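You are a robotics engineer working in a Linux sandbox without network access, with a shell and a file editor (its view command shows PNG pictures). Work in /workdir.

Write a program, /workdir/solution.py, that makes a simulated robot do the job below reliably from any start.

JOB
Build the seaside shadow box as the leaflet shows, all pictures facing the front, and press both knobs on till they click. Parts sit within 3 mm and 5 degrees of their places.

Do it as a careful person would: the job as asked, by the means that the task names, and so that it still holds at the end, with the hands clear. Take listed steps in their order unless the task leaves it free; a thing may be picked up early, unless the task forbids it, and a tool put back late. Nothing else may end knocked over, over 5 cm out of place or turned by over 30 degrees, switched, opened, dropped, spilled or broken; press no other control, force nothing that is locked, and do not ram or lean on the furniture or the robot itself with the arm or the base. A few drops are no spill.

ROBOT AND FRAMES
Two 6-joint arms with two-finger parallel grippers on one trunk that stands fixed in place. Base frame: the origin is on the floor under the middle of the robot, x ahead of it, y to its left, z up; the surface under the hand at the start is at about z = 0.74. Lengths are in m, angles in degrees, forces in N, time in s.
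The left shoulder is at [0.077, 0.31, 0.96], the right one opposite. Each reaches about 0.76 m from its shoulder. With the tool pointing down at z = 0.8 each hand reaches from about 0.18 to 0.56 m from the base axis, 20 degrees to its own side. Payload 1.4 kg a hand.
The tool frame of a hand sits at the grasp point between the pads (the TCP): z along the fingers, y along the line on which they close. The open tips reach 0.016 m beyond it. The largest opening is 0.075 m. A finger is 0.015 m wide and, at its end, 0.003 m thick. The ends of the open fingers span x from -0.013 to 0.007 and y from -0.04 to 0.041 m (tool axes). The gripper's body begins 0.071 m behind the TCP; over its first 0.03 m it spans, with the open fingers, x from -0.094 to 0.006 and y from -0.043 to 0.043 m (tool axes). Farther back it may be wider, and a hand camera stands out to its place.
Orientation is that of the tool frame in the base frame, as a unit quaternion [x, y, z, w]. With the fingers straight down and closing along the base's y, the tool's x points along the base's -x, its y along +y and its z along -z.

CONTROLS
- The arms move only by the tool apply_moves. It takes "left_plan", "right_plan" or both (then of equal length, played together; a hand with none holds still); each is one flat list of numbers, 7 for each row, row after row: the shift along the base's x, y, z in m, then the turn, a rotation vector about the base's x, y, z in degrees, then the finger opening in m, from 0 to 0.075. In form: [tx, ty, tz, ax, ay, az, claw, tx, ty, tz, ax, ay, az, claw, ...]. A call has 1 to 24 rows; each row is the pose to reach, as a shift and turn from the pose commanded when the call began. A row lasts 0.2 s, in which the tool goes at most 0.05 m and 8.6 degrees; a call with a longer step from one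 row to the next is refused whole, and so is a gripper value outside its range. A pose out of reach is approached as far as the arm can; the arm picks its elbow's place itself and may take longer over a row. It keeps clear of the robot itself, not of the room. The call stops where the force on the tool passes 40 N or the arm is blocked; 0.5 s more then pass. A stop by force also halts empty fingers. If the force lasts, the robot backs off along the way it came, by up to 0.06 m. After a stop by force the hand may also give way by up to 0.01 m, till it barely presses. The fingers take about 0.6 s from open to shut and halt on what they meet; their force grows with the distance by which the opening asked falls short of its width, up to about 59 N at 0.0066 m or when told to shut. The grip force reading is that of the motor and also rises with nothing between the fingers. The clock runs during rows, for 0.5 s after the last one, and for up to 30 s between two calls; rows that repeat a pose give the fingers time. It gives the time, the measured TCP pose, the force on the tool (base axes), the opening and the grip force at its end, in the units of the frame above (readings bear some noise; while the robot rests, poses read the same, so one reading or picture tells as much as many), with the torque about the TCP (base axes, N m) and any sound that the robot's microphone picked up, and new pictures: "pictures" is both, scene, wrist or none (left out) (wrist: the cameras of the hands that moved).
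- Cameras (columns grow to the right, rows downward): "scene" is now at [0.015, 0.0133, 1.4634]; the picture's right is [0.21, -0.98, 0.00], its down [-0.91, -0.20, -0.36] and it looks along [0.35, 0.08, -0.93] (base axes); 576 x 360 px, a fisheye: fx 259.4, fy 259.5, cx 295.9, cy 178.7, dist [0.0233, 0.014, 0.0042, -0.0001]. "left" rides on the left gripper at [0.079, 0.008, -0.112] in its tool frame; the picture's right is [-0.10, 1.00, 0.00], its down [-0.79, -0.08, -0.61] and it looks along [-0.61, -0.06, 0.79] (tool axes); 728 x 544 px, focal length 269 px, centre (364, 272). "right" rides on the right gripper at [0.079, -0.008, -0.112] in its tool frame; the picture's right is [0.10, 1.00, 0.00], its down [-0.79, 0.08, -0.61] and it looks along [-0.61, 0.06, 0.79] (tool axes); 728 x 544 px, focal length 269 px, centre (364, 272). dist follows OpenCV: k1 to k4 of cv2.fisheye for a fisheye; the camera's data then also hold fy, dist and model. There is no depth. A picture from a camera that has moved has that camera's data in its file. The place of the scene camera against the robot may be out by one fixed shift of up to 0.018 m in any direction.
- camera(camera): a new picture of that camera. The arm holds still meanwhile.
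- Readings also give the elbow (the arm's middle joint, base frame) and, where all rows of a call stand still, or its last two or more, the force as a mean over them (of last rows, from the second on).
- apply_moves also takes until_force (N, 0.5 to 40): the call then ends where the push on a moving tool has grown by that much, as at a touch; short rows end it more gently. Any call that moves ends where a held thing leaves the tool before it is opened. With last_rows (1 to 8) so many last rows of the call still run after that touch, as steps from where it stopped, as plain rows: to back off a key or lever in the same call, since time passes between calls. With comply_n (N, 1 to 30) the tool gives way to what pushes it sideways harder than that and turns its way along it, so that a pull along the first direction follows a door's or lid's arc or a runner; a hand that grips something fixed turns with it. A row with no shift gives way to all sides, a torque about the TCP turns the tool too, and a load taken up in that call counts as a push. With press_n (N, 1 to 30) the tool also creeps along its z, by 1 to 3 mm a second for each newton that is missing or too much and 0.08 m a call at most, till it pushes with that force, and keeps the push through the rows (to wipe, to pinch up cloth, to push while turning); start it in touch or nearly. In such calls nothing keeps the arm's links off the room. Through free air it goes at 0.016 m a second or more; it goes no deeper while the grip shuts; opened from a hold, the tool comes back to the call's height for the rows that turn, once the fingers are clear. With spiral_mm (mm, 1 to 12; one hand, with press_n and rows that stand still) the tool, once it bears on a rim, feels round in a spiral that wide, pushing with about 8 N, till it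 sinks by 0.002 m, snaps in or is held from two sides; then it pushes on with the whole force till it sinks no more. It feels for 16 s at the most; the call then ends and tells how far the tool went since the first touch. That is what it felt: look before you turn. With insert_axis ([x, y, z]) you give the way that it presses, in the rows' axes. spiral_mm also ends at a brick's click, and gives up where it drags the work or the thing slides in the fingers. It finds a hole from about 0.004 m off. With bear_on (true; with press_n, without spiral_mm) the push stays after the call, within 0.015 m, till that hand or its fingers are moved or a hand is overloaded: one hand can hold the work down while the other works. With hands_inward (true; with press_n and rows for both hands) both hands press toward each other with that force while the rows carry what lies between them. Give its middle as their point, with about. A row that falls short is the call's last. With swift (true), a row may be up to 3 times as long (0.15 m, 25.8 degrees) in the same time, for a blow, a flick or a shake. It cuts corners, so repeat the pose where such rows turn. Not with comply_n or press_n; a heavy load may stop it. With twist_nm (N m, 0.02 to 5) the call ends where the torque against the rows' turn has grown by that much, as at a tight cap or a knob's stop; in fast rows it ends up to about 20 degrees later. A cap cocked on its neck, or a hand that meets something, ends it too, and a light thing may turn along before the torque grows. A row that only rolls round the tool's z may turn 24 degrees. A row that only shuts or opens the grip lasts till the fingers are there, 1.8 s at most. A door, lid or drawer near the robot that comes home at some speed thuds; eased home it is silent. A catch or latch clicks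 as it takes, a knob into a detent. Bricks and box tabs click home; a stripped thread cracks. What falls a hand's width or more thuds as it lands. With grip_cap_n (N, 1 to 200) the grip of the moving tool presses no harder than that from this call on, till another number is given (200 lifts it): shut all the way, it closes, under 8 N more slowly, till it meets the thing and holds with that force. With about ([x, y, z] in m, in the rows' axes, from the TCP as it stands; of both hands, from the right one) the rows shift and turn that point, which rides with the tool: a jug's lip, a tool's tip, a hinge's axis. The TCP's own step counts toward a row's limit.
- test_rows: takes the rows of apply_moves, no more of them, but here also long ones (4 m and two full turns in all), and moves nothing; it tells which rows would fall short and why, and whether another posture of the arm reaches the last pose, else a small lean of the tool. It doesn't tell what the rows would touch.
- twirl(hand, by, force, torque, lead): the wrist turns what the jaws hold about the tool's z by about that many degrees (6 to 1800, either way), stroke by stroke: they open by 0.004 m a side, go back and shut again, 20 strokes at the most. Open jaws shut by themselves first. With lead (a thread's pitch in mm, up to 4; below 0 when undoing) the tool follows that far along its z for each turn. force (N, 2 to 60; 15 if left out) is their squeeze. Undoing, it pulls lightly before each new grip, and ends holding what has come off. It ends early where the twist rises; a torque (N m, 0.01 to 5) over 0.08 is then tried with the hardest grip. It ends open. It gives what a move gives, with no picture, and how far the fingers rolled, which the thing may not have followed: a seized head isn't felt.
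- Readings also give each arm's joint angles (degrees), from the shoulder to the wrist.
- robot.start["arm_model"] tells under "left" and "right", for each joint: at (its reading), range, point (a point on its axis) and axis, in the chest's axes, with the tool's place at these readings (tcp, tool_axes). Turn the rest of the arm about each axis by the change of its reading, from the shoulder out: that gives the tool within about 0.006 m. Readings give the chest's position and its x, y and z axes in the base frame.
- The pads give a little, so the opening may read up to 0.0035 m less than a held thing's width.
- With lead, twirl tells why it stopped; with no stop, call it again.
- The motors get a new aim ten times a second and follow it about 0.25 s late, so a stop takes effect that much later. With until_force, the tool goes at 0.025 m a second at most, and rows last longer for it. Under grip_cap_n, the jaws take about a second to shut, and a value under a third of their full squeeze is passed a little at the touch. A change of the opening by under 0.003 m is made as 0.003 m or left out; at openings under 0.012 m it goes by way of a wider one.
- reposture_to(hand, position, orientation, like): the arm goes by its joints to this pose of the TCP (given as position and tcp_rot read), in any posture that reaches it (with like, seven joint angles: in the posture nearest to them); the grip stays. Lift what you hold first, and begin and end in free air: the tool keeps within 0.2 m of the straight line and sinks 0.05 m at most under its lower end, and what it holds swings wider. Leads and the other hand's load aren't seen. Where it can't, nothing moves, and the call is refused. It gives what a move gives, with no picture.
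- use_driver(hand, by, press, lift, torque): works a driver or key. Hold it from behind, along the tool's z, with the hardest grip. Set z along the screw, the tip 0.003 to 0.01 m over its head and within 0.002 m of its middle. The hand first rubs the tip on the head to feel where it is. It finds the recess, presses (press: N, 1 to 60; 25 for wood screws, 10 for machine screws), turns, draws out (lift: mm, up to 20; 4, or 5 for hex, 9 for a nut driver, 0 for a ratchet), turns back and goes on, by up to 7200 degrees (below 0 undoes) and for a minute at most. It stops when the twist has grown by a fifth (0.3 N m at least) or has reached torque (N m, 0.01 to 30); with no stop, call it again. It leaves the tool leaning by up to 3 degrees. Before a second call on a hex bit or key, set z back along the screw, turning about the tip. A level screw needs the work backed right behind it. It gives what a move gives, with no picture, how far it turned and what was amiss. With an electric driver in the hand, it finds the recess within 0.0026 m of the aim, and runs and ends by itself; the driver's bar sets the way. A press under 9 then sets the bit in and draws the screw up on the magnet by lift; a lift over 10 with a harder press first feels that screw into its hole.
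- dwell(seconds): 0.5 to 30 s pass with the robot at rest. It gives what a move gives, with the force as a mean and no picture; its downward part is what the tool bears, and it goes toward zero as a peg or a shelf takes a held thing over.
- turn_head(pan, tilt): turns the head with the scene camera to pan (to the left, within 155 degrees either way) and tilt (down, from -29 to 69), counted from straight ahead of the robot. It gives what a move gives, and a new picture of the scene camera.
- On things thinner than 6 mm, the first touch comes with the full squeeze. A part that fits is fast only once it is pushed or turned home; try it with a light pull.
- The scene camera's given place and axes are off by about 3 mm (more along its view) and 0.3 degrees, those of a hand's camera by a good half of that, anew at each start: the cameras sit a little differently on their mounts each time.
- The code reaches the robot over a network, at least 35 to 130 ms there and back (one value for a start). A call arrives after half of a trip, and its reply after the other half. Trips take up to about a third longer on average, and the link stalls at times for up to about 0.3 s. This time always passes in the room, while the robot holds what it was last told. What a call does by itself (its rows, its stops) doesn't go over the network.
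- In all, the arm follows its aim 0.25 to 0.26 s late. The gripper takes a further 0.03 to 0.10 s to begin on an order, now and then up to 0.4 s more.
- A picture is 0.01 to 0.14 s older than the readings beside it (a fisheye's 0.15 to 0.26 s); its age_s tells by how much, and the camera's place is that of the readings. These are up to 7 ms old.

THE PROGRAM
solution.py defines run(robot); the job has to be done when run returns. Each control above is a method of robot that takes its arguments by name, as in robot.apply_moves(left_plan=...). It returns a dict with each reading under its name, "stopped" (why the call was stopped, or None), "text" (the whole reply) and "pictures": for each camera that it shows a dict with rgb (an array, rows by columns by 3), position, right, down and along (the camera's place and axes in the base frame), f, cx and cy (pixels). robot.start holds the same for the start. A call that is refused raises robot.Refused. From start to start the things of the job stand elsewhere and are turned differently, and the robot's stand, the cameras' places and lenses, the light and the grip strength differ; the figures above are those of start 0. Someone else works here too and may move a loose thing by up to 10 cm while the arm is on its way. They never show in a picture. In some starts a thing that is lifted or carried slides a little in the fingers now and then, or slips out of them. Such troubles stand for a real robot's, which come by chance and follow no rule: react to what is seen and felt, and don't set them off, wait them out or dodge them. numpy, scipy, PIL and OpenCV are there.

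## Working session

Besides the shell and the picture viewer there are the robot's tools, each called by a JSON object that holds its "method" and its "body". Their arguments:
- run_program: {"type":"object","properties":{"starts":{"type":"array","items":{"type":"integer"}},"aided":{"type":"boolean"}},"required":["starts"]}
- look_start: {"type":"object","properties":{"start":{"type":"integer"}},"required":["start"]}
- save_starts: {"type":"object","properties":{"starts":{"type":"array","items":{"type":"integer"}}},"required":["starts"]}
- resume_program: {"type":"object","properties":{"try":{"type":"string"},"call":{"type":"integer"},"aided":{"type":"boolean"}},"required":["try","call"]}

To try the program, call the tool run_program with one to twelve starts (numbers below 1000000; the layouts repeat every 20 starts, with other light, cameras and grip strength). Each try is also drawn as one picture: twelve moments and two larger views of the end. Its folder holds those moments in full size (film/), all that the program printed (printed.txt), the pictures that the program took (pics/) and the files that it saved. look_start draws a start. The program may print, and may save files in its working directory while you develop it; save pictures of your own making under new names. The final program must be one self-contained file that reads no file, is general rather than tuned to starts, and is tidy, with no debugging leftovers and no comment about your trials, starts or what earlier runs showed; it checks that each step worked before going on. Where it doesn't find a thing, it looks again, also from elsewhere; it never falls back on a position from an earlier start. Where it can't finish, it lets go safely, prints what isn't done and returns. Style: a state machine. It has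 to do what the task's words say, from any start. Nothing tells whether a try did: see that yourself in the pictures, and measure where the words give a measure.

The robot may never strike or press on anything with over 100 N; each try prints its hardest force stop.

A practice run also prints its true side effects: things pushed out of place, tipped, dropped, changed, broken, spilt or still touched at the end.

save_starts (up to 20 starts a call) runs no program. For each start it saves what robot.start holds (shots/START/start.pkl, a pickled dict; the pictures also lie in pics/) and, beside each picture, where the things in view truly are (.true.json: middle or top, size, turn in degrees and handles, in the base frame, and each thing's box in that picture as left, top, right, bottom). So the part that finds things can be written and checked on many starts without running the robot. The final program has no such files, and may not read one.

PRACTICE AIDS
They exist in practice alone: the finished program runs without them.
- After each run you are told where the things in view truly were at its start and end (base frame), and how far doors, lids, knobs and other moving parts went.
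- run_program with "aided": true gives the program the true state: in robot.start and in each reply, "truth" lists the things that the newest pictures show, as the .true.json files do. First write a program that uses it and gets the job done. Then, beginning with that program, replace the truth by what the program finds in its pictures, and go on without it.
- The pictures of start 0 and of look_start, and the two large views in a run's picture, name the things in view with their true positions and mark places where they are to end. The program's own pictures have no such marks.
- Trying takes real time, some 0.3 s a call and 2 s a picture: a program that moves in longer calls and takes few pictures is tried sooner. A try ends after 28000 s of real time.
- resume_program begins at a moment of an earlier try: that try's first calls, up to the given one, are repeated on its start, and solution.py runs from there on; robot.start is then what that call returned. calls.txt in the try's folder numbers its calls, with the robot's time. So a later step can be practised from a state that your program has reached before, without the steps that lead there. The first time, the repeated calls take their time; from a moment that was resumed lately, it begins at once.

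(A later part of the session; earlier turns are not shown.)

```bash
cd /workdir && ls -la . src dev old old/src_013 && cat build.sh && wc -l src/*.py
```

```text
.:
total 192
drwxr-xr-x 11 agent agent   4096 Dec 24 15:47 .
drwxr-xr-x 22 root  root    4096 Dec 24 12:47 ..
drwxr-xr-x  2 agent agent   4096 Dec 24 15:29 __pycache__
-rwxr-xr-x  1 agent agent    149 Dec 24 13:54 build.sh
drwxr-xr-x  2 agent agent   4096 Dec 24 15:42 dev
-rw-r--r--  1 agent agent   3801 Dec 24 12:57 lib0.py
-rw-r--r--  1 agent agent   1551 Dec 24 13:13 mont.py
drwxr-xr-x  3 agent agent   4096 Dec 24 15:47 old
drwxr-xr-x  2 agent agent   4096 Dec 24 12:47 pics
drwxr-xr-x 43 agent agent   4096 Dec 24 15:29 runs
drwxr-xr-x 22 agent agent   4096 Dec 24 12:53 shots
-rw-r--r--  1 agent agent 101974 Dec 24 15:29 solution.py
drwxr-xr-x  2 agent agent   4096 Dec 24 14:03 src
drwxr-xr-x  3 agent agent   4096 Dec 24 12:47 start0
-rw-r--r--  1 agent agent    582 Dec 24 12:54 tab.py
-rw-r--r--  1 agent agent  30461 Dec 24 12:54 tab.txt
drwxr-xr-x  2 agent agent   4096 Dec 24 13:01 v

dev:
total 244
drwxr-xr-x  2 agent agent 4096 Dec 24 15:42 .
drwxr-xr-x 11 agent agent 4096 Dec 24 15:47 ..
-rw-r--r--  1 agent agent 2394 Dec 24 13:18 ba.py
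-rw-r--r--  1 agent agent 1538 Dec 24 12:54 base.py
-rw-r--r--  1 agent agent 4403 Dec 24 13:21 boxmodel.py
-rw-r--r--  1 agent agent 1171 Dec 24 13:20 boxpar.pkl
-rw-r--r--  1 agent agent  906 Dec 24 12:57 cam.py
-rw-r--r--  1 agent agent 2228 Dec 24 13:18 cams.pkl
-rw-r--r--  1 agent agent 1580 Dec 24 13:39 camsL.pkl
-rw-r--r--  1 agent agent 2910 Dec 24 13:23 camsLR.pkl
-rw-r--r--  1 agent agent 1418 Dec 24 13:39 camsR.pkl
-rw-r--r--  1 agent agent 1828 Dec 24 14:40 cheat.py
-rw-r--r--  1 agent agent 3770 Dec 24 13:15 click_box.py
-rw-r--r--  1 agent agent 8414 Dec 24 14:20 dbg.py
-rw-r--r--  1 agent agent  636 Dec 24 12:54 e1.py
-rw-r--r--  1 agent agent  747 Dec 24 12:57 e2.py
-rw-r--r--  1 agent agent 1719 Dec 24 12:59 e3.py
-rw-r--r--  1 agent agent 1640 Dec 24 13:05 e4.py
-rw-r--r--  1 agent agent 2736 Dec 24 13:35 e5.py
-rw-r--r--  1 agent agent  886 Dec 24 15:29 exp2.py
-rw-r--r--  1 agent agent 1415 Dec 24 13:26 f1.py
-rw-r--r--  1 agent agent  244 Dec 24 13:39 f10.py
-rw-r--r--  1 agent agent 1347 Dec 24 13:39 f11.py
-rw-r--r--  1 agent agent 1555 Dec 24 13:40 f12.py
-rw-r--r--  1 agent agent  659 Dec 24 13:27 f2.py
-rw-r--r--  1 agent agent  309 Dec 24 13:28 f3.py
-rw-r--r--  1 agent agent 1436 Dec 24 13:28 f4.py
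-rw-r--r--  1 agent agent 1582 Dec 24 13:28 f5.py
-rw-r--r--  1 agent agent 1821 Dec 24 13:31 f6.py
-rw-r--r--  1 agent agent  471 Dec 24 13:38 f7.py
-rw-r--r--  1 agent agent  364 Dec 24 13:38 f8.py
-rw-r--r--  1 agent agent  489 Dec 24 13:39 f9.py
-rw-r--r--  1 agent agent 1007 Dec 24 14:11 fg.py
-rw-r--r--  1 agent agent  581 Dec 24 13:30 fingerpar.pkl
-rw-r--r--  1 agent agent 1357 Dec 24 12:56 kin.py
-rw-r--r--  1 agent agent 2113 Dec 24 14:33 lk.py
-rw-r--r--  1 agent agent  645 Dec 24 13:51 load.py
-rw-r--r--  1 agent agent  722 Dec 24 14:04 m2.py
-rw-r--r--  1 agent agent 2943 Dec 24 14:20 mock.py
-rw-r--r--  1 agent agent 1590 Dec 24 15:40 off.py
-rw-r--r--  1 agent agent 1567 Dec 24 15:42 off2.py
-rw-r--r--  1 agent agent 2914 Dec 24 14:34 ortho.py
-rw-r--r--  1 agent agent  505 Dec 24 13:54 p1.py
-rw-r--r--  1 agent agent  748 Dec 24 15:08 pair.py
-rw-r--r--  1 agent agent 2474 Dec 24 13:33 panelpar.pkl
-rw-r--r--  1 agent agent 1807 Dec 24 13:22 parts2.py
-rw-r--r--  1 agent agent 3678 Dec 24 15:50 pl.py
-rw-r--r--  1 agent agent 1646 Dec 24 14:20 s1.py
-rw-r--r--  1 agent agent  905 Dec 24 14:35 sh.py
-rw-r--r--  1 agent agent  933 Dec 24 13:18 t1.py
-rw-r--r--  1 agent agent  493 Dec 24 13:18 t2.py
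-rw-r--r--  1 agent agent 1899 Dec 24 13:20 t3.py
-rw-r--r--  1 agent agent 2188 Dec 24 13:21 t4.py
-rw-r--r--  1 agent agent 1143 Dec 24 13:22 t5.py
-rw-r--r--  1 agent agent  271 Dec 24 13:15 truth.py
-rw-r--r--  1 agent agent 1957 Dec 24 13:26 util.py
-rw-r--r--  1 agent agent 1179 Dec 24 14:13 x1.py
-rw-r--r--  1 agent agent 1049 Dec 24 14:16 x1a.py

old:
total 12
drwxr-xr-x  3 agent agent 4096 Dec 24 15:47 .
drwxr-xr-x 11 agent agent 4096 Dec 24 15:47 ..
drwxr-xr-x  2 agent agent 4096 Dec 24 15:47 src_013

old/src_013:
total 128
drwxr-xr-x 2 agent agent  4096 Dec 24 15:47 .
drwxr-xr-x 3 agent agent  4096 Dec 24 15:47 ..
-rw-r--r-- 1 agent agent   178 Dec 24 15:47 00_head.py
-rw-r--r-- 1 agent agent  2279 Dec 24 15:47 10_geometry.py
-rw-r--r-- 1 agent agent  3782 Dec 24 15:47 15_chain.py
-rw-r--r-- 1 agent agent  7894 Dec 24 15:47 20_render.py
-rw-r--r-- 1 agent agent 12254 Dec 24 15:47 30_track.py
-rw-r--r-- 1 agent agent 12584 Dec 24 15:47 40_parts.py
-rw-r--r-- 1 agent agent  4741 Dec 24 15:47 50_belief.py
-rw-r--r-- 1 agent agent  8530 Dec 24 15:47 55_view.py
-rw-r--r-- 1 agent agent 11603 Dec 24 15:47 60_arm.py
-rw-r--r-- 1 agent agent  7246 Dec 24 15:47 65_kit.py
-rw-r--r-- 1 agent agent 14392 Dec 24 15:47 70_plan.py
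-rw-r--r-- 1 agent agent 15605 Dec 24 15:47 80_job.py

src:
total 140
drwxr-xr-x  2 agent agent  4096 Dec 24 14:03 .
drwxr-xr-x 11 agent agent  4096 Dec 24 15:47 ..
-rw-r--r--  1 agent agent   178 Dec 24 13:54 00_head.py
-rw-r--r--  1 agent agent  2279 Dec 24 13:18 10_geometry.py
-rw-r--r--  1 agent agent  3782 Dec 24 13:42 15_chain.py
-rw-r--r--  1 agent agent  7894 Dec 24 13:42 20_render.py
-rw-r--r--  1 agent agent 10564 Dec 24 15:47 30_track.py
-rw-r--r--  1 agent agent 12585 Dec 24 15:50 40_parts.py
-rw-r--r--  1 agent agent  5122 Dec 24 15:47 50_belief.py
-rw-r--r--  1 agent agent 10933 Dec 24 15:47 55_view.py
-rw-r--r--  1 agent agent 13306 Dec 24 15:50 60_arm.py
-rw-r--r--  1 agent agent  8437 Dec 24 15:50 65_kit.py
-rw-r--r--  1 agent agent 17594 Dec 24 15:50 70_plan.py
-rw-r--r--  1 agent agent 15605 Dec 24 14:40 80_job.py
#!/bin/bash
# usage: build.sh [extra dev files]
cd /workdir; cat src/*.py "$@" > solution.py; python3 -m py_compile solution.py && wc -l solution.py
     7 src/00_head.py
    85 src/10_geometry.py
    68 src/15_chain.py
   162 src/20_render.py
   204 src/30_track.py
   254 src/40_parts.py
   126 src/50_belief.py
   197 src/55_view.py
   239 src/60_arm.py
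   147 src/65_kit.py
   297 src/70_plan.py
   319 src/80_job.py
  2105 total
```

```bash
cd /workdir && cat src/00_head.py src/10_geometry.py src/15_chain.py src/20_render.py
```

```text
"""Builds the seaside shadow box with two soft arms, guided by the hand cameras."""
import itertools

import cv2
import numpy as np
from scipy.spatial.transform import Rotation

# ---------------------------------------------------------------------------
# Poses (4 x 4 matrices; lengths in m, angles in degrees unless said otherwise)
# ---------------------------------------------------------------------------
MM = 0.001


def rotation(vector):
    """Rotation matrix of a rotation vector in radians."""
    return cv2.Rodrigues(np.asarray(vector, float))[0]


def rotation_vector(matrix):
    """Rotation vector, in radians, of a rotation matrix."""
    return Rotation.from_matrix(matrix[:3, :3]).as_rotvec()


def pose(position=(0, 0, 0), matrix=None):
    result = np.eye(4)
    result[:3, 3] = position
    if matrix is not None:
        result[:3, :3] = matrix
    return result


def shift(x=0.0, y=0.0, z=0.0):
    return pose((x, y, z))


def turn(axis, degrees):
    return pose(matrix=rotation(np.radians(degrees) * np.eye(3)["xyz".index(axis)]))


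def inverse(T):
    return pose(-T[:3, :3].T @ T[:3, 3], T[:3, :3].T)


def apply(T, points):
    return np.asarray(points, float) @ T[:3, :3].T + T[:3, 3]


def nudge(step):
    """The pose of a small step: three shifts, then a rotation vector in radians."""
    return pose(step[:3], rotation(step[3:]))


def step_of(T):
    return np.r_[T[:3, 3], rotation_vector(T)]


def cross_matrix(v):
    return np.array([[0, -v[2], v[1]], [v[2], 0, -v[0]], [-v[1], v[0], 0.0]])


def adjoint(T):
    """Carries a small step from the frame T into the frame that T is given in."""
    result = np.zeros((6, 6))
    result[:3, :3] = result[3:, 3:] = T[:3, :3]
    result[:3, 3:] = cross_matrix(T[:3, 3]) @ T[:3, :3]
    return result


def heading(T):
    return np.degrees(np.arctan2(T[1, 0], T[0, 0]))


def tilt(T):
    return np.degrees(np.arccos(np.clip(T[2, 2], -1, 1)))


def wrap(degrees, period=360):
    return (degrees + period / 2) % period - period / 2


def blend(A, B, share):
    """The pose that share of the way from A to B."""
    arc = rotation_vector(B[:3, :3] @ A[:3, :3].T)
    return pose(A[:3, 3] + share * (B[:3, 3] - A[:3, 3]), rotation(share * arc) @ A[:3, :3])


def gap(A, B):
    """Distance (m) and angle (degrees) between two poses."""
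    return (np.linalg.norm(A[:3, 3] - B[:3, 3]),
            np.degrees(np.linalg.norm(rotation_vector(A[:3, :3].T @ B[:3, :3]))))


# ---------------------------------------------------------------------------
# Arm kinematics
# ---------------------------------------------------------------------------
JOINTS = [0, 1, 3, 4, 5, 6]


def spins(axis, radians):
    """Rotation matrices about one axis, one for each angle."""
    K = cross_matrix(axis)
    radians = np.asarray(radians)[..., None, None]
    return np.eye(3) + np.sin(radians) * K + (1 - np.cos(radians)) * (K @ K)


def swing(axis, a, b):
    """The angle about the axis, in radians, that takes direction a toward direction b."""
    return np.arctan2(np.cross(a, b) @ axis, (a * b).sum(-1) - (a @ axis) * (b @ axis))


class Chain:
    """One arm: a swivel, three parallel hinges, and a wrist whose two axes meet."""

    def __init__(self, start, side):
        model, chest = start["arm_model"][side], pose(start["chest position"], np.array(start["chest axes"]).T)
        self.rest, self.limits = np.array(model["at"])[JOINTS], np.array(model["range"])[JOINTS]
        self.points = apply(chest, model["point"])[JOINTS]
        self.axes = np.array(model["axis"])[JOINTS] @ chest[:3, :3].T
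        self.axes /= np.linalg.norm(self.axes, axis=1)[:, None]
        self.tool = chest @ pose(model["tcp"], Rotation.from_matrix(np.array(model["tool_axes"]).T).as_matrix())
        self.wrist = self.points[5] + self.axes[5] * ((self.points[4] - self.points[5]) @ self.axes[5])

    def forward(self, angles):
        """The tool's pose, each joint's place, and the tool's step (own frame) for a radian of each joint."""
        T, places, axes = np.eye(4), [], []
        for point, axis, angle in zip(self.points, self.axes, np.radians(angles - self.rest)):
            places.append(apply(T, point))
            axes.append(T[:3, :3] @ axis)
            R = rotation(axis * angle)
            T = T @ pose(point - R @ point, R)
        T, places, axes = T @ self.tool, np.array(places), np.array(axes)
        return T, places, np.vstack([(np.cross(axes, T[:3, 3] - places) @ T[:3, :3]).T, (axes @ T[:3, :3]).T])

    def solve(self, poses, offsets=0.0):
        """Joint angles (less offsets) for tool poses, and the degrees to spare (below 0: out of reach)."""
        poses = np.asarray(poses)
        swivel, hinge, _, _, bend, roll = self.axes
        base, shoulder, elbow, knuckle = self.points[:4]
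        wrist = poses[..., :3, :3] @ apply(inverse(self.tool), self.wrist) + poses[..., :3, 3] - base
        first = swing(swivel, self.wrist - base, wrist)
        back = spins(swivel, -first)
        rest = back @ poses[..., :3, :3] @ self.tool[:3, :3].T
        pointing = rest @ roll
        a, b = hinge @ roll, hinge @ np.cross(bend, roll)
        fifth = np.sign(b) * (np.arcsin(np.clip(pointing @ hinge, -1, 1)) - np.arcsin(a))
        pitch = swing(hinge, spins(bend, fifth) @ roll, pointing)
        sixth = swing(roll, bend, spins(bend, -fifth) @ spins(hinge, -pitch) @ rest @ bend)
        span = (back @ wrist[..., None])[..., 0] + base - spins(hinge, pitch) @ (self.wrist - knuckle) - shoulder
        upper, fore = elbow - shoulder, knuckle - elbow
        sizes = np.linalg.norm(upper), np.linalg.norm(fore)
        cosine = ((span ** 2).sum(-1) - sizes[0] ** 2 - sizes[1] ** 2) / (2 * sizes[0] * sizes[1])
        third = np.arccos(np.clip(cosine, -1, 1)) - swing(hinge, upper, fore)
        second = swing(hinge, upper + spins(hinge, third) @ fore, span)
        angles = np.stack([first, second, third, pitch - second - third, fifth, sixth], -1)
        middle = self.limits.mean(1)
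        angles = middle + wrap(self.rest + np.degrees(angles) - offsets - middle)
        spare = np.minimum(angles - self.limits[:, 0], self.limits[:, 1] - angles).min(-1)
        return angles, np.minimum(spare, (0.97 - cosine) * 100)


# ---------------------------------------------------------------------------
# Meshes and a small renderer
# ---------------------------------------------------------------------------
class Mesh:
    """Convex, flat-coloured faces, and the boxes that bound them. Sizes are given in mm and kept in m."""

    def __init__(self):
        self.faces, self.colours, self.normals, self.shades, self.solids = [], [], [], [], []

    def fill(self, corners):
        low, high = np.min(corners, 0) * MM, np.max(corners, 0) * MM
        self.solids.append((shift(*(low + high) / 2), (high - low) / 2))
        return self

    def face(self, corners, colour, outward, shade=None):
        corners = np.array(corners, float) * MM
        normal = np.cross(corners - corners.mean(0), np.roll(corners, -1, 0) - corners.mean(0)).sum(0)
        size = np.linalg.norm(normal)
        if size > 1e-12:
            self.faces.append(corners)
            self.normals.append(normal / size * (1 if normal @ outward >= 0 else -1))
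            self.colours.append(colour)
            self.shades.append(np.nan if shade is None else shade)
        return self

    def loft(self, first, second, colour, ends=(True, True)):
        """The convex solid between two rings of corners. An end may have a colour of its own."""
        first, second = np.array(first, float), np.array(second, float)
        middle = (first.mean(0) + second.mean(0)) / 2
        for k in range(len(first)):
            quad = np.array([first[k - 1], first[k], second[k], second[k - 1]])
            self.face(quad, colour, quad.mean(0) - middle)
        for ring, end in zip((first, second), ends):
            if end:
                self.face(ring, colour if end is True else end, ring.mean(0) - middle)
        return self.fill(np.vstack([first, second]))

    def block(self, xs, ys, zs, colour, top=True):
        ring = [(xs[0], ys[0]), (xs[1], ys[0]), (xs[1], ys[1]), (xs[0], ys[1])]
        return self.loft([(x, y, zs[0]) for x, y in ring], [(x, y, zs[1]) for x, y in ring], colour, (True, top))

    def drum(self, x, y, zs, radii, colour, top=True):
        rings = [[(x + u, y + v, z) for u, v in disc(0, 0, r)] for z, r in zip(zs, radii)]
        return self.loft(*rings, colour, (False, top))

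    def add(self, other, T=np.eye(4)):
        self.faces += [apply(T, face) for face in other.faces]
        self.normals += [T[:3, :3] @ normal for normal in other.normals]
        self.colours += other.colours
        self.shades += other.shades
        self.solids += [(T @ middle, half) for middle, half in other.solids]
        return self

    def skin(self, spacing=0.016):
        """Points on the outsides of the bounding boxes."""
        points = []
        for middle, half in self.solids:
            grid = np.stack(np.meshgrid(*(np.linspace(-h, h, 2 + int(2 * h / spacing)) for h in half)), -1)
            points.append(apply(middle, grid[(np.abs(grid) > half - 1e-9).sum(-1) >= 2]))
        return np.vstack(points)

    def packed(self):
        if getattr(self, "count", None) != len(self.faces):
            self.count = len(self.faces)
            self.corners = np.vstack(self.faces)
            self.starts = np.cumsum([0] + [len(face) for face in self.faces])
            self.table = np.array(self.normals), np.array(self.colours, float), np.array(self.shades)
        return self


def disc(x, y, radius, count=16):
    angles = np.arange(count) * 2 * np.pi / count
    return np.c_[x + radius * np.cos(angles), y + radius * np.sin(angles)]


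class Lens:
    """A pinhole camera's focal length, centre and picture size, in pixels."""

    def __init__(self, f, cx, cy, width, height):
        self.f, self.cx, self.cy, self.width, self.height = f, cx, cy, width, height

    def project(self, points):
        points = np.atleast_2d(points)
        return points[:, :2] / np.maximum(points[:, 2:], 1e-3) * self.f + (self.cx, self.cy)

    def rays(self, pixels):
        pixels = np.atleast_2d(pixels)
        return np.c_[(pixels - (self.cx, self.cy)) / self.f, np.ones(len(pixels))]

    def scaled(self, factor):
        return Lens(self.f * factor, (self.cx + 0.5) * factor - 0.5, (self.cy + 0.5) * factor - 0.5,
                    int(self.width * factor), int(self.height * factor))

    def cropped(self, x0, y0, x1, y1):
        return Lens(self.f, self.cx - x0, self.cy - y0, x1 - x0, y1 - y0)


def clip_near(corners, near=0.012):
    kept = []
    for a, b in zip(corners, np.roll(corners, -1, 0)):
        if a[2] >= near:
            kept.append(a)
        if (a[2] >= near) != (b[2] >= near):
            kept.append(a + (b - a) * (near - a[2]) / (b[2] - a[2]))
    return np.array(kept)


def render(items, camera, lens, fine=2):
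    """Draws (mesh, pose) items from a camera pose, fine times oversampled.

    Gives the colour picture, and for each of its pixels the nearest item within it
    (-1 for the table) and that item's inverse depth.
    """
    big = lens.scaled(fine)
    nearness = np.zeros((big.height, big.width), np.float32)
    index = np.zeros(nearness.shape, np.int32)
    xs = ((np.arange(big.width) - big.cx) / big.f).astype(np.float32)
    ys = ((np.arange(big.height) - big.cy) / big.f).astype(np.float32)
    palette, owners = [np.array([TABLE_COLOUR], float)], [-1]
    to_camera = inverse(camera)
    for number, (mesh, T) in enumerate(items):
        normals, colours, shades = mesh.packed().table
        upward = np.clip(normals @ T[2, :3], 0, 1)
        palette.append(colours * np.where(np.isnan(shades), 0.66 + 0.34 * upward, shades)[:, None])
        local = to_camera @ T
        points = apply(local, mesh.corners)
        normals = normals @ local[:3, :3].T
        firsts = mesh.starts[:-1]
        offsets = (normals * points[firsts]).sum(1)
        pixels = big.project(points)
        low, high = np.minimum.reduceat(pixels, firsts), np.maximum.reduceat(pixels, firsts)
        closest = np.minimum.reduceat(points[:, 2], firsts)
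        inside = (high >= 0).all(1) & (low < (big.width, big.height)).all(1)
        ahead = np.maximum.reduceat(points[:, 2], firsts) > 0.012
        for k in np.flatnonzero((offsets < -1e-6) & ahead & (inside | (closest < 0.012))):
            span = slice(mesh.starts[k], mesh.starts[k + 1])
            outline = pixels[span] if closest[k] >= 0.012 else big.project(clip_near(points[span]))
            x0, y0 = np.maximum(np.ceil(outline.min(0)), 0).astype(int)
            x1, y1 = np.minimum(np.floor(outline.max(0)) + 1, (big.width, big.height)).astype(int)
            if x1 <= x0 or y1 <= y0:
                continue
            following = np.concatenate([outline[1:], outline[:1]])
            rise = following[:, 1] - outline[:, 1]
            along = (np.arange(y0, y1)[:, None] - outline[:, 1]) / np.where(rise == 0, 1e-12, rise)
            crossing = outline[:, 0] + along * (following[:, 0] - outline[:, 0])
            met = (along >= 0) & (along <= 1)
            left = np.where(met, crossing, 1e9).min(1).astype(np.float32)[:, None]
            right = np.where(met, crossing, -1e9).max(1).astype(np.float32)[:, None]
            columns = np.arange(x0, x1, dtype=np.float32)
            a, b, c = (normals[k] / offsets[k]).astype(np.float32)
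            here = (a * xs[x0:x1] + c) + (b * ys[y0:y1])[:, None]
            window = nearness[y0:y1, x0:x1]
            wins = (columns >= left) & (columns <= right) & (here > window)
            np.copyto(window, here, where=wins)
            np.copyto(index[y0:y1, x0:x1], len(owners) + k, where=wins)
        owners += [number] * len(offsets)
    size = (lens.width, lens.height)
    colour = cv2.resize(np.take(np.vstack(palette).astype(np.uint8), index, 0), size, interpolation=cv2.INTER_AREA)
    middle = slice(fine // 2, None, fine)
    return colour, np.take(np.array(owners, np.int16), index[middle, middle]), nearness[middle, middle]
```

```bash
cd /workdir && cat src/30_track.py src/40_parts.py
```

```text
# ---------------------------------------------------------------------------
# Comparing a rendered view with a real picture
# ---------------------------------------------------------------------------
CHANNELS = np.array([[0.33, 0.45, 0.22], [1.5, -1.5, 0.0], [-0.6, -0.6, 1.2]], np.float32)


def features(rgb, blur=0.7):
    """Log brightness and two log colour ratios: steps in them hardly depend on the light."""
    return cv2.transform(np.log(cv2.GaussianBlur(rgb.astype(np.float32), (0, 0), blur) + 14), CHANNELS)


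def gradients(image):
    return (cv2.Sobel(image, cv2.CV_32F, 1, 0, scale=0.125), cv2.Sobel(image, cv2.CV_32F, 0, 1, scale=0.125))


def sample(image, x, y):
    return cv2.remap(image, x.astype(np.float32), y.astype(np.float32), cv2.INTER_LINEAR,
                     borderMode=cv2.BORDER_REPLICATE)


class Picture:
    """A pinhole picture, with its features at full, half and quarter size."""

    def __init__(self, rgb, lens):
        self.rgb, self.lens, self.levels = rgb, lens, {}

    def level(self, shrink):
        if shrink not in self.levels:
            lens = self.lens.scaled(1 / shrink)
            whole = self.rgb[:lens.height * shrink, :lens.width * shrink]
            small = cv2.resize(whole, (lens.width, lens.height), interpolation=cv2.INTER_AREA)
            self.levels[shrink] = lens, features(small)
        return self.levels[shrink]


def camera_pose(shot):
    axes = np.array([shot["right"], shot["down"], shot["along"]]).T
    return pose(shot["position"], Rotation.from_matrix(axes).as_matrix())


def hand_picture(shot):
    height, width = shot["rgb"].shape[:2]
    return Picture(shot["rgb"], Lens(shot["f"], shot["cx"] - 0.5, shot["cy"] - 0.5, width, height))


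def overhead_picture(shot):
    """The fisheye's picture as a pinhole camera in its place would take it, looking straight down; and that pose."""
    lens = Lens(320, 340, 400, 680, 380)
    overhead = pose(shot["position"], np.array([[0, -1, 0], [-1, 0, 0], [0, 0, -1.0]]))
    pixels = np.mgrid[:lens.height, :lens.width][::-1].reshape(2, -1).T
    rays = lens.rays(pixels) @ (inverse(camera_pose(shot)) @ overhead)[:3, :3].T
    radius = np.hypot(rays[:, 0], rays[:, 1]) + 1e-9
    angle = np.arctan2(radius, rays[:, 2])
    scale = angle * np.polyval([*shot["dist"][::-1], 1], angle ** 2) / radius
    x, y = (shot[centre] - 0.5 + shot[focal] * rays[:, k] * scale
            for k, (centre, focal) in enumerate((("cx", "f"), ("cy", "fy"))))
    maps = (values.reshape(lens.height, lens.width).astype(np.float32) for values in (x, y))
    return Picture(cv2.remap(shot["rgb"], *maps, cv2.INTER_CUBIC, borderMode=cv2.BORDER_REPLICATE), lens), overhead


def window_round(items, camera, lens, margin):
    """The part of the picture in which the items lie, or None."""
    points = np.vstack([apply(inverse(camera) @ T, mesh.packed().corners) for mesh, T in items])
    if points[:, 2].max() < 0.02:
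        return None
    pixels = lens.project(points)
    x0, y0 = np.maximum(pixels.min(0) - margin, 0).astype(int)
    x1, y1 = np.minimum(pixels.max(0) + margin, (lens.width, lens.height)).astype(int)
    return (x0, y0, x1, y1) if min(x1 - x0, y1 - y0) > 8 else None


class Edges:
    """Points on the edges of a rendered view, and how well the picture matches them when shifted.

    targets are the items whose edges count, others only stand in front or behind, and
    nothing near the screens (the hand's own fingers) is used.
    """
    STEP = 0.5

    def __init__(self, picture, camera, targets, others=(), screens=(), shrink=1, reach=4, most=500):
        lens, real = picture.level(shrink)
        self.count = 0
        window = window_round(targets, camera, lens, 8)
        if window is None:
            return
        crop = lens.cropped(*window)
        colour, owner, nearness = render([*targets, *others, *screens], camera, crop, 2 if shrink < 4 else 3)
        drawn = features(colour)
        gx, gy = gradients(drawn)
        xx, xy, yy = (np.einsum("ijk,ijk->ij", a, b) for a, b in ((gx, gx), (gx, gy), (gy, gy)))
        strength = np.sqrt(xx + yy)
        usable = strength > 0.045
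        if screens:
            hidden = (owner >= len(targets) + len(others)).astype(np.uint8)
            usable &= cv2.dilate(hidden, disc_kernel(max(2, 4 // shrink))) == 0
        usable[:4] = usable[-4:] = usable[:, :4] = usable[:, -4:] = False
        v, u = np.nonzero(usable)
        if not len(u):
            return
        angle = 0.5 * np.arctan2(2 * xy[v, u], xx[v, u] - yy[v, u])
        normal = np.c_[np.cos(angle), np.sin(angle)]
        across = np.rint(normal).astype(int)
        ridge = ((strength[v, u] >= strength[v + across[:, 1], u + across[:, 0]])
                 & (strength[v, u] > strength[v - across[:, 1], u - across[:, 0]]))
        u, v, normal = u[ridge], v[ridge], normal[ridge]
        around = np.array([(0, 0), (1, 0), (-1, 0), (0, 1), (0, -1), (1, 1), (1, -1), (-1, 1), (-1, -1)])
        us, vs = u[:, None] + around[:, 0], v[:, None] + around[:, 1]
        pick = np.arange(len(u)), nearness[vs, us].argmax(1)
        item, near = owner[vs, us][pick], nearness[vs, us][pick]
        chosen = []
        for number in range(len(targets)):
            own = np.flatnonzero(item == number)
            chosen.append(own[np.random.default_rng(0).permutation(len(own))[:most]])
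        chosen = np.concatenate(chosen)
        self.count = len(chosen)
        if not self.count:
            return
        self.item, self.normal = item[chosen], normal[chosen]
        local = np.c_[u, v][chosen].astype(float)
        self.pixel = local + window[:2]
        self.point = crop.rays(local) / near[chosen, None]
        self.focal = lens.f
        self.shifts = np.arange(-reach, reach + 0.01, self.STEP)
        self._match(drawn, local, real, reach)

    def _slopes(self, image, pixels, half):
        """The change of the features across each edge, smoothed along it."""
        steps = np.arange(-half - self.STEP, half + self.STEP + 0.01, self.STEP)
        nx, ny = self.normal[:, :1], self.normal[:, 1:]
        values = sum(sample(image, pixels[:, :1] + nx * steps - ny * side, pixels[:, 1:] + ny * steps + nx * side)
                     for side in (-1.2, 0, 1.2)) / 3
        return (values[:, 2:] - values[:, :-2]) / (2 * self.STEP)

    def _match(self, drawn, local, real, reach, half=3.0):
        """Scores each shift. Where the colours agree the brightness may step the wrong way, as it does in shadows."""
        taper = np.exp(-0.5 * (np.arange(-half, half + 0.01, self.STEP) / 2.0) ** 2).astype(np.float32)
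        wanted, seen = self._slopes(drawn, local, half), self._slopes(real, self.pixel, half + reach)
        windows = np.lib.stride_tricks.sliding_window_view(seen, len(taper), 1)
        products = np.einsum("nsct,ntc->cns", windows, wanted * taper[:, None])
        light, colour = products[0], products[1] + products[2]
        product = colour + np.maximum(light, np.minimum(-0.7 * light, 2 * colour))
        energy = np.lib.stride_tricks.sliding_window_view((seen ** 2).sum(2), len(taper), 1) @ taper
        self.contrast = np.sqrt((wanted ** 2).sum(2) @ taper)
        floor = (0.22 * self.contrast[:, None]) ** 2 + 0.035 ** 2
        self.score = product / (self.contrast[:, None] * np.sqrt(energy + floor))

    def peaks(self, expected, spread):
        """For each point, the best match near the expected shift: its shift and its score."""
        rows = np.arange(self.count)
        inner = self.score[:, 1:-1]
        summit = (inner >= self.score[:, :-2]) & (inner > self.score[:, 2:])
        merit = np.where(summit, inner - 0.15 * ((self.shifts[1:-1] - expected[:, None]) / spread) ** 2, -1e9)
        best = merit.argmax(1) + 1
        before, at, after = (self.score[rows, best + k] for k in (-1, 0, 1))
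        fraction = np.clip(0.5 * (after - before) / np.maximum(2 * at - before - after, 1e-6), -1, 1)
        return self.shifts[best] + fraction * self.STEP, np.where(summit.any(1), at, 0)

    def solve(self, maps, blurs, prior, start, trusted):
        """The step that best lays the edges on the picture, given a prior (information, mean 0).

        For each target, maps holds its step in the camera's frame for a unit of each unknown,
        blurs the spread of that step which no picture removes, and trusted whether to use it.
        start is the step that the rendering already contains. Gives the whole step, the
        information that the picture adds, and each point's agreement from 0 to 1.
        """
        slopes = pixel_slopes(self.point, self.normal, self.focal)
        members = [np.flatnonzero(self.item == number) for number in range(len(maps))]
        step, expected = np.zeros(len(start)), np.zeros(self.count)
        spread = max(self.shifts[-1] * 0.6, 1.0)
        for _ in range(9):
            found, score = self.peaks(expected, spread)
            agreement = np.clip((score - 0.3) / 0.4, 0, 1) / (1 + ((found - expected) / (0.8 * spread)) ** 2) ** 2
            weighted = slopes * (0.8 * agreement * np.minimum(self.contrast / 0.3, 1))[:, None]
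            information, pull = np.zeros(prior.shape), -prior @ start
            for own, moves, blur, used in zip(members, maps, blurs, trusted):
                if used and len(own):
                    sharp = weighted[own].T @ slopes[own]
                    softened = moves.T @ np.linalg.inv(np.eye(6) + sharp @ blur)
                    information += softened @ sharp @ moves
                    pull += softened @ (weighted[own].T @ found[own])
            step = np.linalg.solve(information + prior, pull)
            expected = (slopes * (maps @ step)[self.item]).sum(1)
            spread = max(spread * 0.7, 0.9)
        return start + step, information, np.clip((score - 0.3) / 0.3, 0, 1) * (np.abs(found - expected) < 1.2)


def pixel_slopes(points, directions, focal):
    """How far points move along directions in the picture, in pixels, for a step in the camera's frame."""
    x, y, z = np.atleast_2d(points).T
    nx, ny = np.asarray(directions, float).T
    by_shift = focal * np.c_[nx / z, ny / z, -(nx * x + ny * y) / z ** 2]
    return np.c_[by_shift, np.cross(points, by_shift)]


def disc_kernel(radius):
    return cv2.getStructuringElement(cv2.MORPH_ELLIPSE, (2 * radius + 1, 2 * radius + 1))


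def direction_field(image):
    """Gradients scaled to about unit length wherever there is an edge."""
    field = np.dstack(gradients(image))
    return field / np.sqrt((field ** 2).sum(2, keepdims=True) + 0.06 ** 2)


# ---------------------------------------------------------------------------
# The kit. Every part has x to the right, y to the back and z up from its foot (mm).
# ---------------------------------------------------------------------------
TABLE_Z = 0.74
BOARD_TOP, FLOOR_TOP, POST_TOP, PIN_TOP, LID_THICKNESS, SOCKET_DEPTH = 7.0, 12.0, 103.0, 118.5, 5.8, 8.6
PINS = (np.array([-80.5, -54.5]), np.array([80.5, 54.5]))

TABLE_COLOUR, SAND, SEA, BEECH = (200, 172, 130), (200, 182, 124), (72, 142, 190), (205, 172, 122)
WALNUT, WALNUT_TOP, PLYWOOD, SLATE = (128, 82, 54), (158, 110, 80), (165, 118, 88), (104, 108, 112)
WHITE, RED, YELLOW, GREEN = (235, 230, 222), (180, 42, 44), (220, 175, 45), (80, 150, 70)
PALE_BLUE, TEAL, NAVY, CHARCOAL = (170, 205, 225), (85, 165, 165), (35, 85, 150), (62, 62, 64)


def rectangle(x0, x1, z0, z1):
    return [(x0, z0), (x1, z0), (x1, z1), (x0, z1)]


def stroke(a, b, width):
    a, b = np.array(a, float), np.array(b, float)
    side = np.array([b[1] - a[1], a[0] - b[0]]) * width / 2 / np.linalg.norm(b - a)
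    return [a - side, b - side, b + side, a + side]


def plate(pieces, paint=(), edge=PLYWOOD, back=BEECH):
    """A 4 mm plate from convex (outline, colour) pieces, with painted shapes on its front."""
    mesh = Mesh()
    for outline, colour in pieces:
        mesh.loft([(x, -2, z) for x, z in outline], [(x, 2, z) for x, z in outline], edge, (colour, back or colour))
    for layer, (outline, colour) in enumerate(paint):
        for side in (-1, 1)[:1 if back else 2]:
            mesh.face([(x, side * (2.02 + 0.002 * layer), z) for x, z in outline], colour, (0, side, 0))
    return mesh


def tab(length, colour=PLYWOOD, height=9.5):
    return rectangle(-length / 2, length / 2, 0, height), colour


def breakers(length, count, top, drop, colour, foam, tab_length):
    width = length / count
    arc = [(width / 2 * s, top - drop * s * s) for s in np.linspace(1, -1, 7)]
    pieces, paint = [tab(tab_length)], []
    for middle in (np.arange(count) - (count - 1) / 2) * width:
        foot = [(middle - width / 2, 9.5), (middle + width / 2, 9.5)]
        pieces.append((foot + [(middle + x, z) for x, z in arc], foam))
        paint.append((foot + [(middle + x, z - 2.6) for x, z in arc], colour))
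    return plate(pieces, paint)


def huts_mesh():
    pieces, paint = [tab(30)], []
    for x, colour in ((-20, RED), (0, YELLOW), (20, GREEN)):
        foot = [(x - 10, 9.5), (x + 10, 9.5)]
        pieces.append((foot + [(x + 10, 35.7), (x, 45), (x - 10, 35.7)], WHITE))
        paint += [(foot + [(x + 10, 33.2), (x, 42.3), (x - 10, 33.2)], colour),
                  (rectangle(x - 4.2, x + 4.2, 13.2, 32), WHITE), (disc(x, 37.8, 2.1, 8), WHITE)]
    return plate(pieces, paint)


def boat_mesh():
    return plate([tab(18, (45, 110, 160), 21.5), ([(-15, 21.5), (15, 21.5), (22, 31.5), (-22, 31.5)], RED),
                  ([(-20.5, 31.5), (21, 31.5), (11, 47), (-10.6, 47)], WHITE),
                  ([(-10.6, 47), (11, 47), (1, 62), (-1, 62)], WHITE)],
                 [([(-17, 33.5), (-2, 33.5), (-2, 58)], YELLOW), (rectangle(-1, 1, 31.5, 62), WALNUT),
                  ([(-18.5, 27.2), (18.5, 27.2), (19.5, 29), (-19.5, 29)], WHITE)])


def pier_mesh():
    return plate([tab(38), (rectangle(-34, 34, 9.5, 44), (105, 165, 195)), (rectangle(-28, -2, 44, 54), WHITE),
                  ([(-30, 54), (0, 54), (-9, 61), (-21, 61)], GREEN)],
                 [(rectangle(-34, 34, 40, 44), WALNUT)]
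                 + [(rectangle(x - 1.2, x + 1.2, 9.5, 40), WALNUT) for x in range(-30, 31, 10)]
                 + [(rectangle(x - 1.5, x + 1.5, 46, 52), (35, 55, 90)) for x in (-24, -18, -12, -6)])


def lighthouse_mesh():
    def band(z0, z1):
        a, b = (10.3 - (z - 25) * 4 / 45 for z in (z0, z1))
        return [(-a, z0), (a, z0), (b, z1), (-b, z1)]

    return plate([tab(22), ([(-18, 9.5), (18, 9.5), (16, 20), (11, 25), (-12, 25), (-17, 21)], (105, 95, 88)),
                  (band(25, 70), RED), (rectangle(-8.3, 8.3, 70, 73), (35, 32, 30)),
                  (rectangle(-5, 5, 73, 79.7), YELLOW), ([(-6.8, 79.7), (6.8, 79.7), (0, 87)], RED)],
                 [(band(z0, z1), WHITE) for z0, z1 in ((25, 31.7), (39.5, 46.7), (54.5, 61.7))])


def wheel_mesh():
    cabins = disc(0, 58, 23.5, 12)
    return plate([tab(26), (disc(0, 58, 29, 24), PALE_BLUE),
                  ([(-19.7, 9.5), (19.7, 9.5), (10.5, 31.5), (-10.5, 31.5)], PALE_BLUE)],
                 [(stroke((0, 58), (x, 9.5), 2.5), (70, 82, 92)) for x in (-16, 16)]
                 + [(disc(x, z, 3.7, 10), (RED, YELLOW, (125, 75, 165))[k % 3]) for k, (x, z) in enumerate(cabins)]
                 + [(disc(0, 58, 3, 10), RED)])


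def side_mesh():
    return plate([(rectangle(-50, 50, 0, 90), WHITE)],
                 [(rectangle(x, x + 8, 0, 90), TEAL) for x in range(-44, 44, 16)], WHITE, None)


def sky_mesh():
    return plate([(rectangle(-76, 76, 0, 90), (125, 180, 230))],
                 [(rectangle(-76, 76, 0, 30.5), (50, 115, 170)), (disc(15, 73, 9), (245, 210, 70))], BEECH, BEECH)


def pane_mesh():
    """Only the pane's white border is drawn; its middle is clear."""
    border = (rectangle(-76, -66, 0, 90), rectangle(66, 76, 0, 90), rectangle(-66, 66, 83, 90),
              rectangle(-66, 66, 0, 7))
    return plate([(outline, WHITE) for outline in border], (), (150, 158, 158), (175, 178, 176))


def add_socket(mesh, x, y, z, length, height, colour, floor, slot=4.7, wall=3.0, lead=1.0):
    def ring(grow, level):
        a, b = (length + slot - 4) / 2 + grow, slot / 2 + grow
        return np.array([(u, v, level) for u, v in rectangle(x - a, x + a, y - b, y + b)])

    rings = [ring(wall, z), ring(wall, z + height), ring(lead, z + height), ring(0, z + height - 1.5 * lead),
             ring(0, z + 0.05)]
    up = np.array([0, 0, 1])
    for k, outward in enumerate(np.array([(-1, 0, 0), (0, -1, 0), (1, 0, 0), (0, 1, 0)])):
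        for a, b, facing, shade in zip(rings, rings[1:], (outward, up, up, -outward), (0.6, 1, 0.92, 0.42)):
            mesh.face([a[k - 1], a[k], b[k], b[k - 1]], colour, facing, shade)
    mesh.face(rings[-1], floor, up, 0.7).fill(np.vstack(rings))


def post_mesh():
    """A corner post with its two grooves; its outer corner is at the origin."""
    mesh, neck = Mesh(), POST_TOP - 1.5
    pillars = ((-11.6, 0, -11.6, 0, (1, 0, 1, 0)), (-16, -7.9, -16, -7.9, (0, 1, 0, 1)),
               (-16, -11.6, -3.3, 0, (0, 0, 1, 0)), (-3.3, 0, -16, -11.6, (1, 0, 0, 0)))
    for x0, x1, y0, y1, grooved in pillars:
        low = rectangle(x0, x1, y0, y1)
        high = rectangle(*(np.array([x0, x1, y0, y1]) + 1.2 * np.array(grooved) * (1, -1, 1, -1)))
        for k, (outward, side) in enumerate((((-1, 0, 0), 0), ((0, -1, 0), 2), ((1, 0, 0), 1), ((0, 1, 0), 3))):
            a, b = low[k - 1], low[k]
            mesh.face([(*a, FLOOR_TOP), (*b, FLOOR_TOP), (*b, neck), (*a, neck)], WALNUT, outward,
                      0.25 if grooved[side] else None)
            mesh.face([(*a, neck), (*b, neck), (*high[k], POST_TOP), (*high[k - 1], POST_TOP)], WALNUT, outward)
        mesh.face([(*corner, POST_TOP) for corner in high], WALNUT_TOP, (0, 0, 1))
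    return mesh.fill([(-16, -16, FLOOR_TOP), (0, 0, POST_TOP)])


# For each cutout: its mesh, the length of its tab, its holder on the board, its socket in the box,
# the height to which the fingertips reach down, and how far off its middle they may pinch.
CUTOUTS = {
    "surf": (breakers(128, 7, 25, 4.5, (165, 205, 200), WHITE, 60), 60, (-62, -105), (0, -36), 12.5, 18),
    "beach huts": (huts_mesh(), 30, (85, -105), (-36, -17), 22, 0),
    "boat": (boat_mesh(), 18, (85, -50), (38, -17), 32, 0),
    "wave": (breakers(132, 6, 36, 4.5, NAVY, (130, 170, 215), 76), 76, (-62, -50), (0, 1), 15, 11),
    "pier": (pier_mesh(), 38, (-75, 10), (-32, 19), 26, 10),
    "lighthouse": (lighthouse_mesh(), 22, (95, 10), (48, 21), 54, 0),
    "big wheel": (wheel_mesh(), 26, (15, 10), (4, 37), 60, 0),
}
SIDE_HOLDERS, SKY_HOLDER, PANE_HOLDER, RAILS = ((66, 85), (-66, 85)), (-30, 115), (-30, 60), (-108, 48)
HOLDER_DEPTH = 12.0


def box_mesh():
    mesh, post = Mesh().block((-88, 88), (-62, 62), (0, FLOOR_TOP), WALNUT, SAND), post_mesh()
    mesh.face([(x, -62.1, z) for x, z in rectangle(-28, 28, 1, 11)], (190, 145, 50), (0, -1, 0))
    for x, y in rectangle(-1, 1, -1, 1):
        mesh.add(post, pose((88 * x * MM, 62 * y * MM, 0), np.diag([x, y, 1.0])))
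    for x, y in PINS:
        mesh.drum(x, y, (POST_TOP, PIN_TOP - 2), (3, 3), BEECH, False).drum(x, y, (PIN_TOP - 2, PIN_TOP), (3, 1.8), BEECH)
    for name, (_, length, _, (x, y), _, _) in CUTOUTS.items():
        add_socket(mesh, x, y, FLOOR_TOP, length, SOCKET_DEPTH,
                   (205, 185, 130) if name in ("surf", "beach huts") else SEA, (120, 105, 80))
    return mesh


def board_mesh(holders, rails=()):
    mesh = Mesh().block((-140, 140), (-140, 140), (0, BOARD_TOP), CHARCOAL, SLATE)
    for (x, y), length, depth in holders:
        add_socket(mesh, x, y, BOARD_TOP, length, depth, BEECH, CHARCOAL)
    for x in rails:
        mesh.block((x - 4, x + 4), (-100, -20), (BOARD_TOP, 15.5), BEECH)
    return mesh


def lid_mesh():
    mesh, top = Mesh(), LID_THICKNESS
    for s in (-1, 1):
        mesh.block((-88, 88), (44 * s, 62 * s), (0, top), WALNUT, WALNUT_TOP)
        mesh.block((68 * s, 88 * s), (-44, 44), (0, top), WALNUT, WALNUT_TOP)
        mesh.block((70 * s, 83.3 * s), (-7, 7), (top, 17), WALNUT)
    for x, y in PINS:
        mesh.face([(*corner, top + 0.05) for corner in disc(x, y, 3.5)], (50, 34, 24), (0, 0, 1))
    return mesh.block((-83, 83), (-7, 7), (17, 27.3), WALNUT, WALNUT_TOP)


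def knob_mesh():
    return Mesh().drum(0, 0, (0, 14.3), (9.1, 9.1), RED, False).drum(0, 0, (14.3, 17), (9.1, 6.6), (195, 52, 54))


def leaflet_mesh():
    """The leaflet on its easel, with its title and pictures as plain patches."""
    patches = [(rectangle(-182, -20, 272, 284), (130, 128, 126)), (rectangle(-143, -58, 18, 80), (140, 112, 95)),
               (rectangle(52, 148, 14, 80), (155, 118, 70))]
    patches += [(rectangle(x - 29, x + 29, z, z + 46), (178, 170, 160)) for x in (-150, -50, 50, 150) for z in (102, 186)]
    sheet = plate([(rectangle(-210, 210, 0, 297), WHITE)], patches, WHITE, WHITE)
    return Mesh().add(sheet, turn("x", -30) @ shift(y=2 * MM)).block((-210, 210), (6, 185), (0, 4), WHITE)


# ---------------------------------------------------------------------------
# The hand, in the tool frame (mm)
# ---------------------------------------------------------------------------
FINGER_TIP = 16 * MM
# Up the finger: height, far edge, thickness.
FINGER_PROFILE = np.array([(15.7, -3.8, 2.8), (9.2, -12, 3.9), (-0.8, -21.6, 5.5), (-12.8, -30.8, 7.9),
                           (-25.8, -43.8, 13.3), (-38.8, -53, 18.6), (-50.8, -64, 23.5), (-61, -82, 26)])
MIRROR = pose(matrix=np.diag([1.0, -1.0, 1.0]))
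DOWN = pose(matrix=np.diag([-1.0, 1.0, -1.0]))


def finger_rings(heights):
    rings = []
    for z in heights:
        far, thick = (np.interp(-z, -FINGER_PROFILE[:, 0], FINGER_PROFILE[:, k]) for k in (1, 2))
        inner = (15.7 - z) * 0.038
        rings.append([(far, inner, z), (6.6, inner, z), (6.6, thick, z), (far, 0.2 * inner + 0.8 * thick, z)])
    return np.array(rings)


def finger_mesh():
    mesh, rings = Mesh(), finger_rings(FINGER_PROFILE[:, 0])
    for lower, upper in zip(rings, rings[1:]):
        mesh.loft(lower, upper, (50, 50, 52))
    mesh.shades = [1.0] * len(mesh.shades)
    return mesh


FINGER = finger_mesh()
CARRIAGE = Mesh().block((-94, 8), (-28, 29), (-72, -53), CHARCOAL)
PALM = (Mesh().block((-94, 7), (-50, 50), (-100, -62), CHARCOAL).drum(-44, 0, (-200, -100), (34, 34), CHARCOAL)
        .block((69, 89), (-16, 16), (-140, -124), CHARCOAL))


def hand_items(T, width):
    jaws = T @ shift(y=width / 2), T @ MIRROR @ shift(y=width / 2)
    return [(mesh, jaw) for mesh in (FINGER, CARRIAGE) for jaw in jaws] + [(PALM, T)]


def hand_probes(width):
    """Balls (x, y, z, radius in m) that outline the hand with its camera."""
    rings = finger_rings(np.arange(15.7, -62, -7.0))
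    outer = np.vstack([rings[:, 2] + share * (rings[:, 3] - rings[:, 2]) for share in (0, 0.33, 0.67, 1)])
    outer[:, 1] += width / 2 / MM
    fingers = np.c_[np.vstack([outer, outer * (1, -1, 1)]), np.zeros(2 * len(outer))]
    body = [(x, y, -78, 12) for x in np.linspace(-82, -5, 6) for y in np.linspace(-36, 36, 5)]
    wrist = [(-44, 0, -115, 40), (-44, 0, -165, 45), (20, 0, -122, 8), (45, 0, -120, 8), (82, 0, -117, 22)]
    return np.vstack([fingers, body, wrist]) * MM
```

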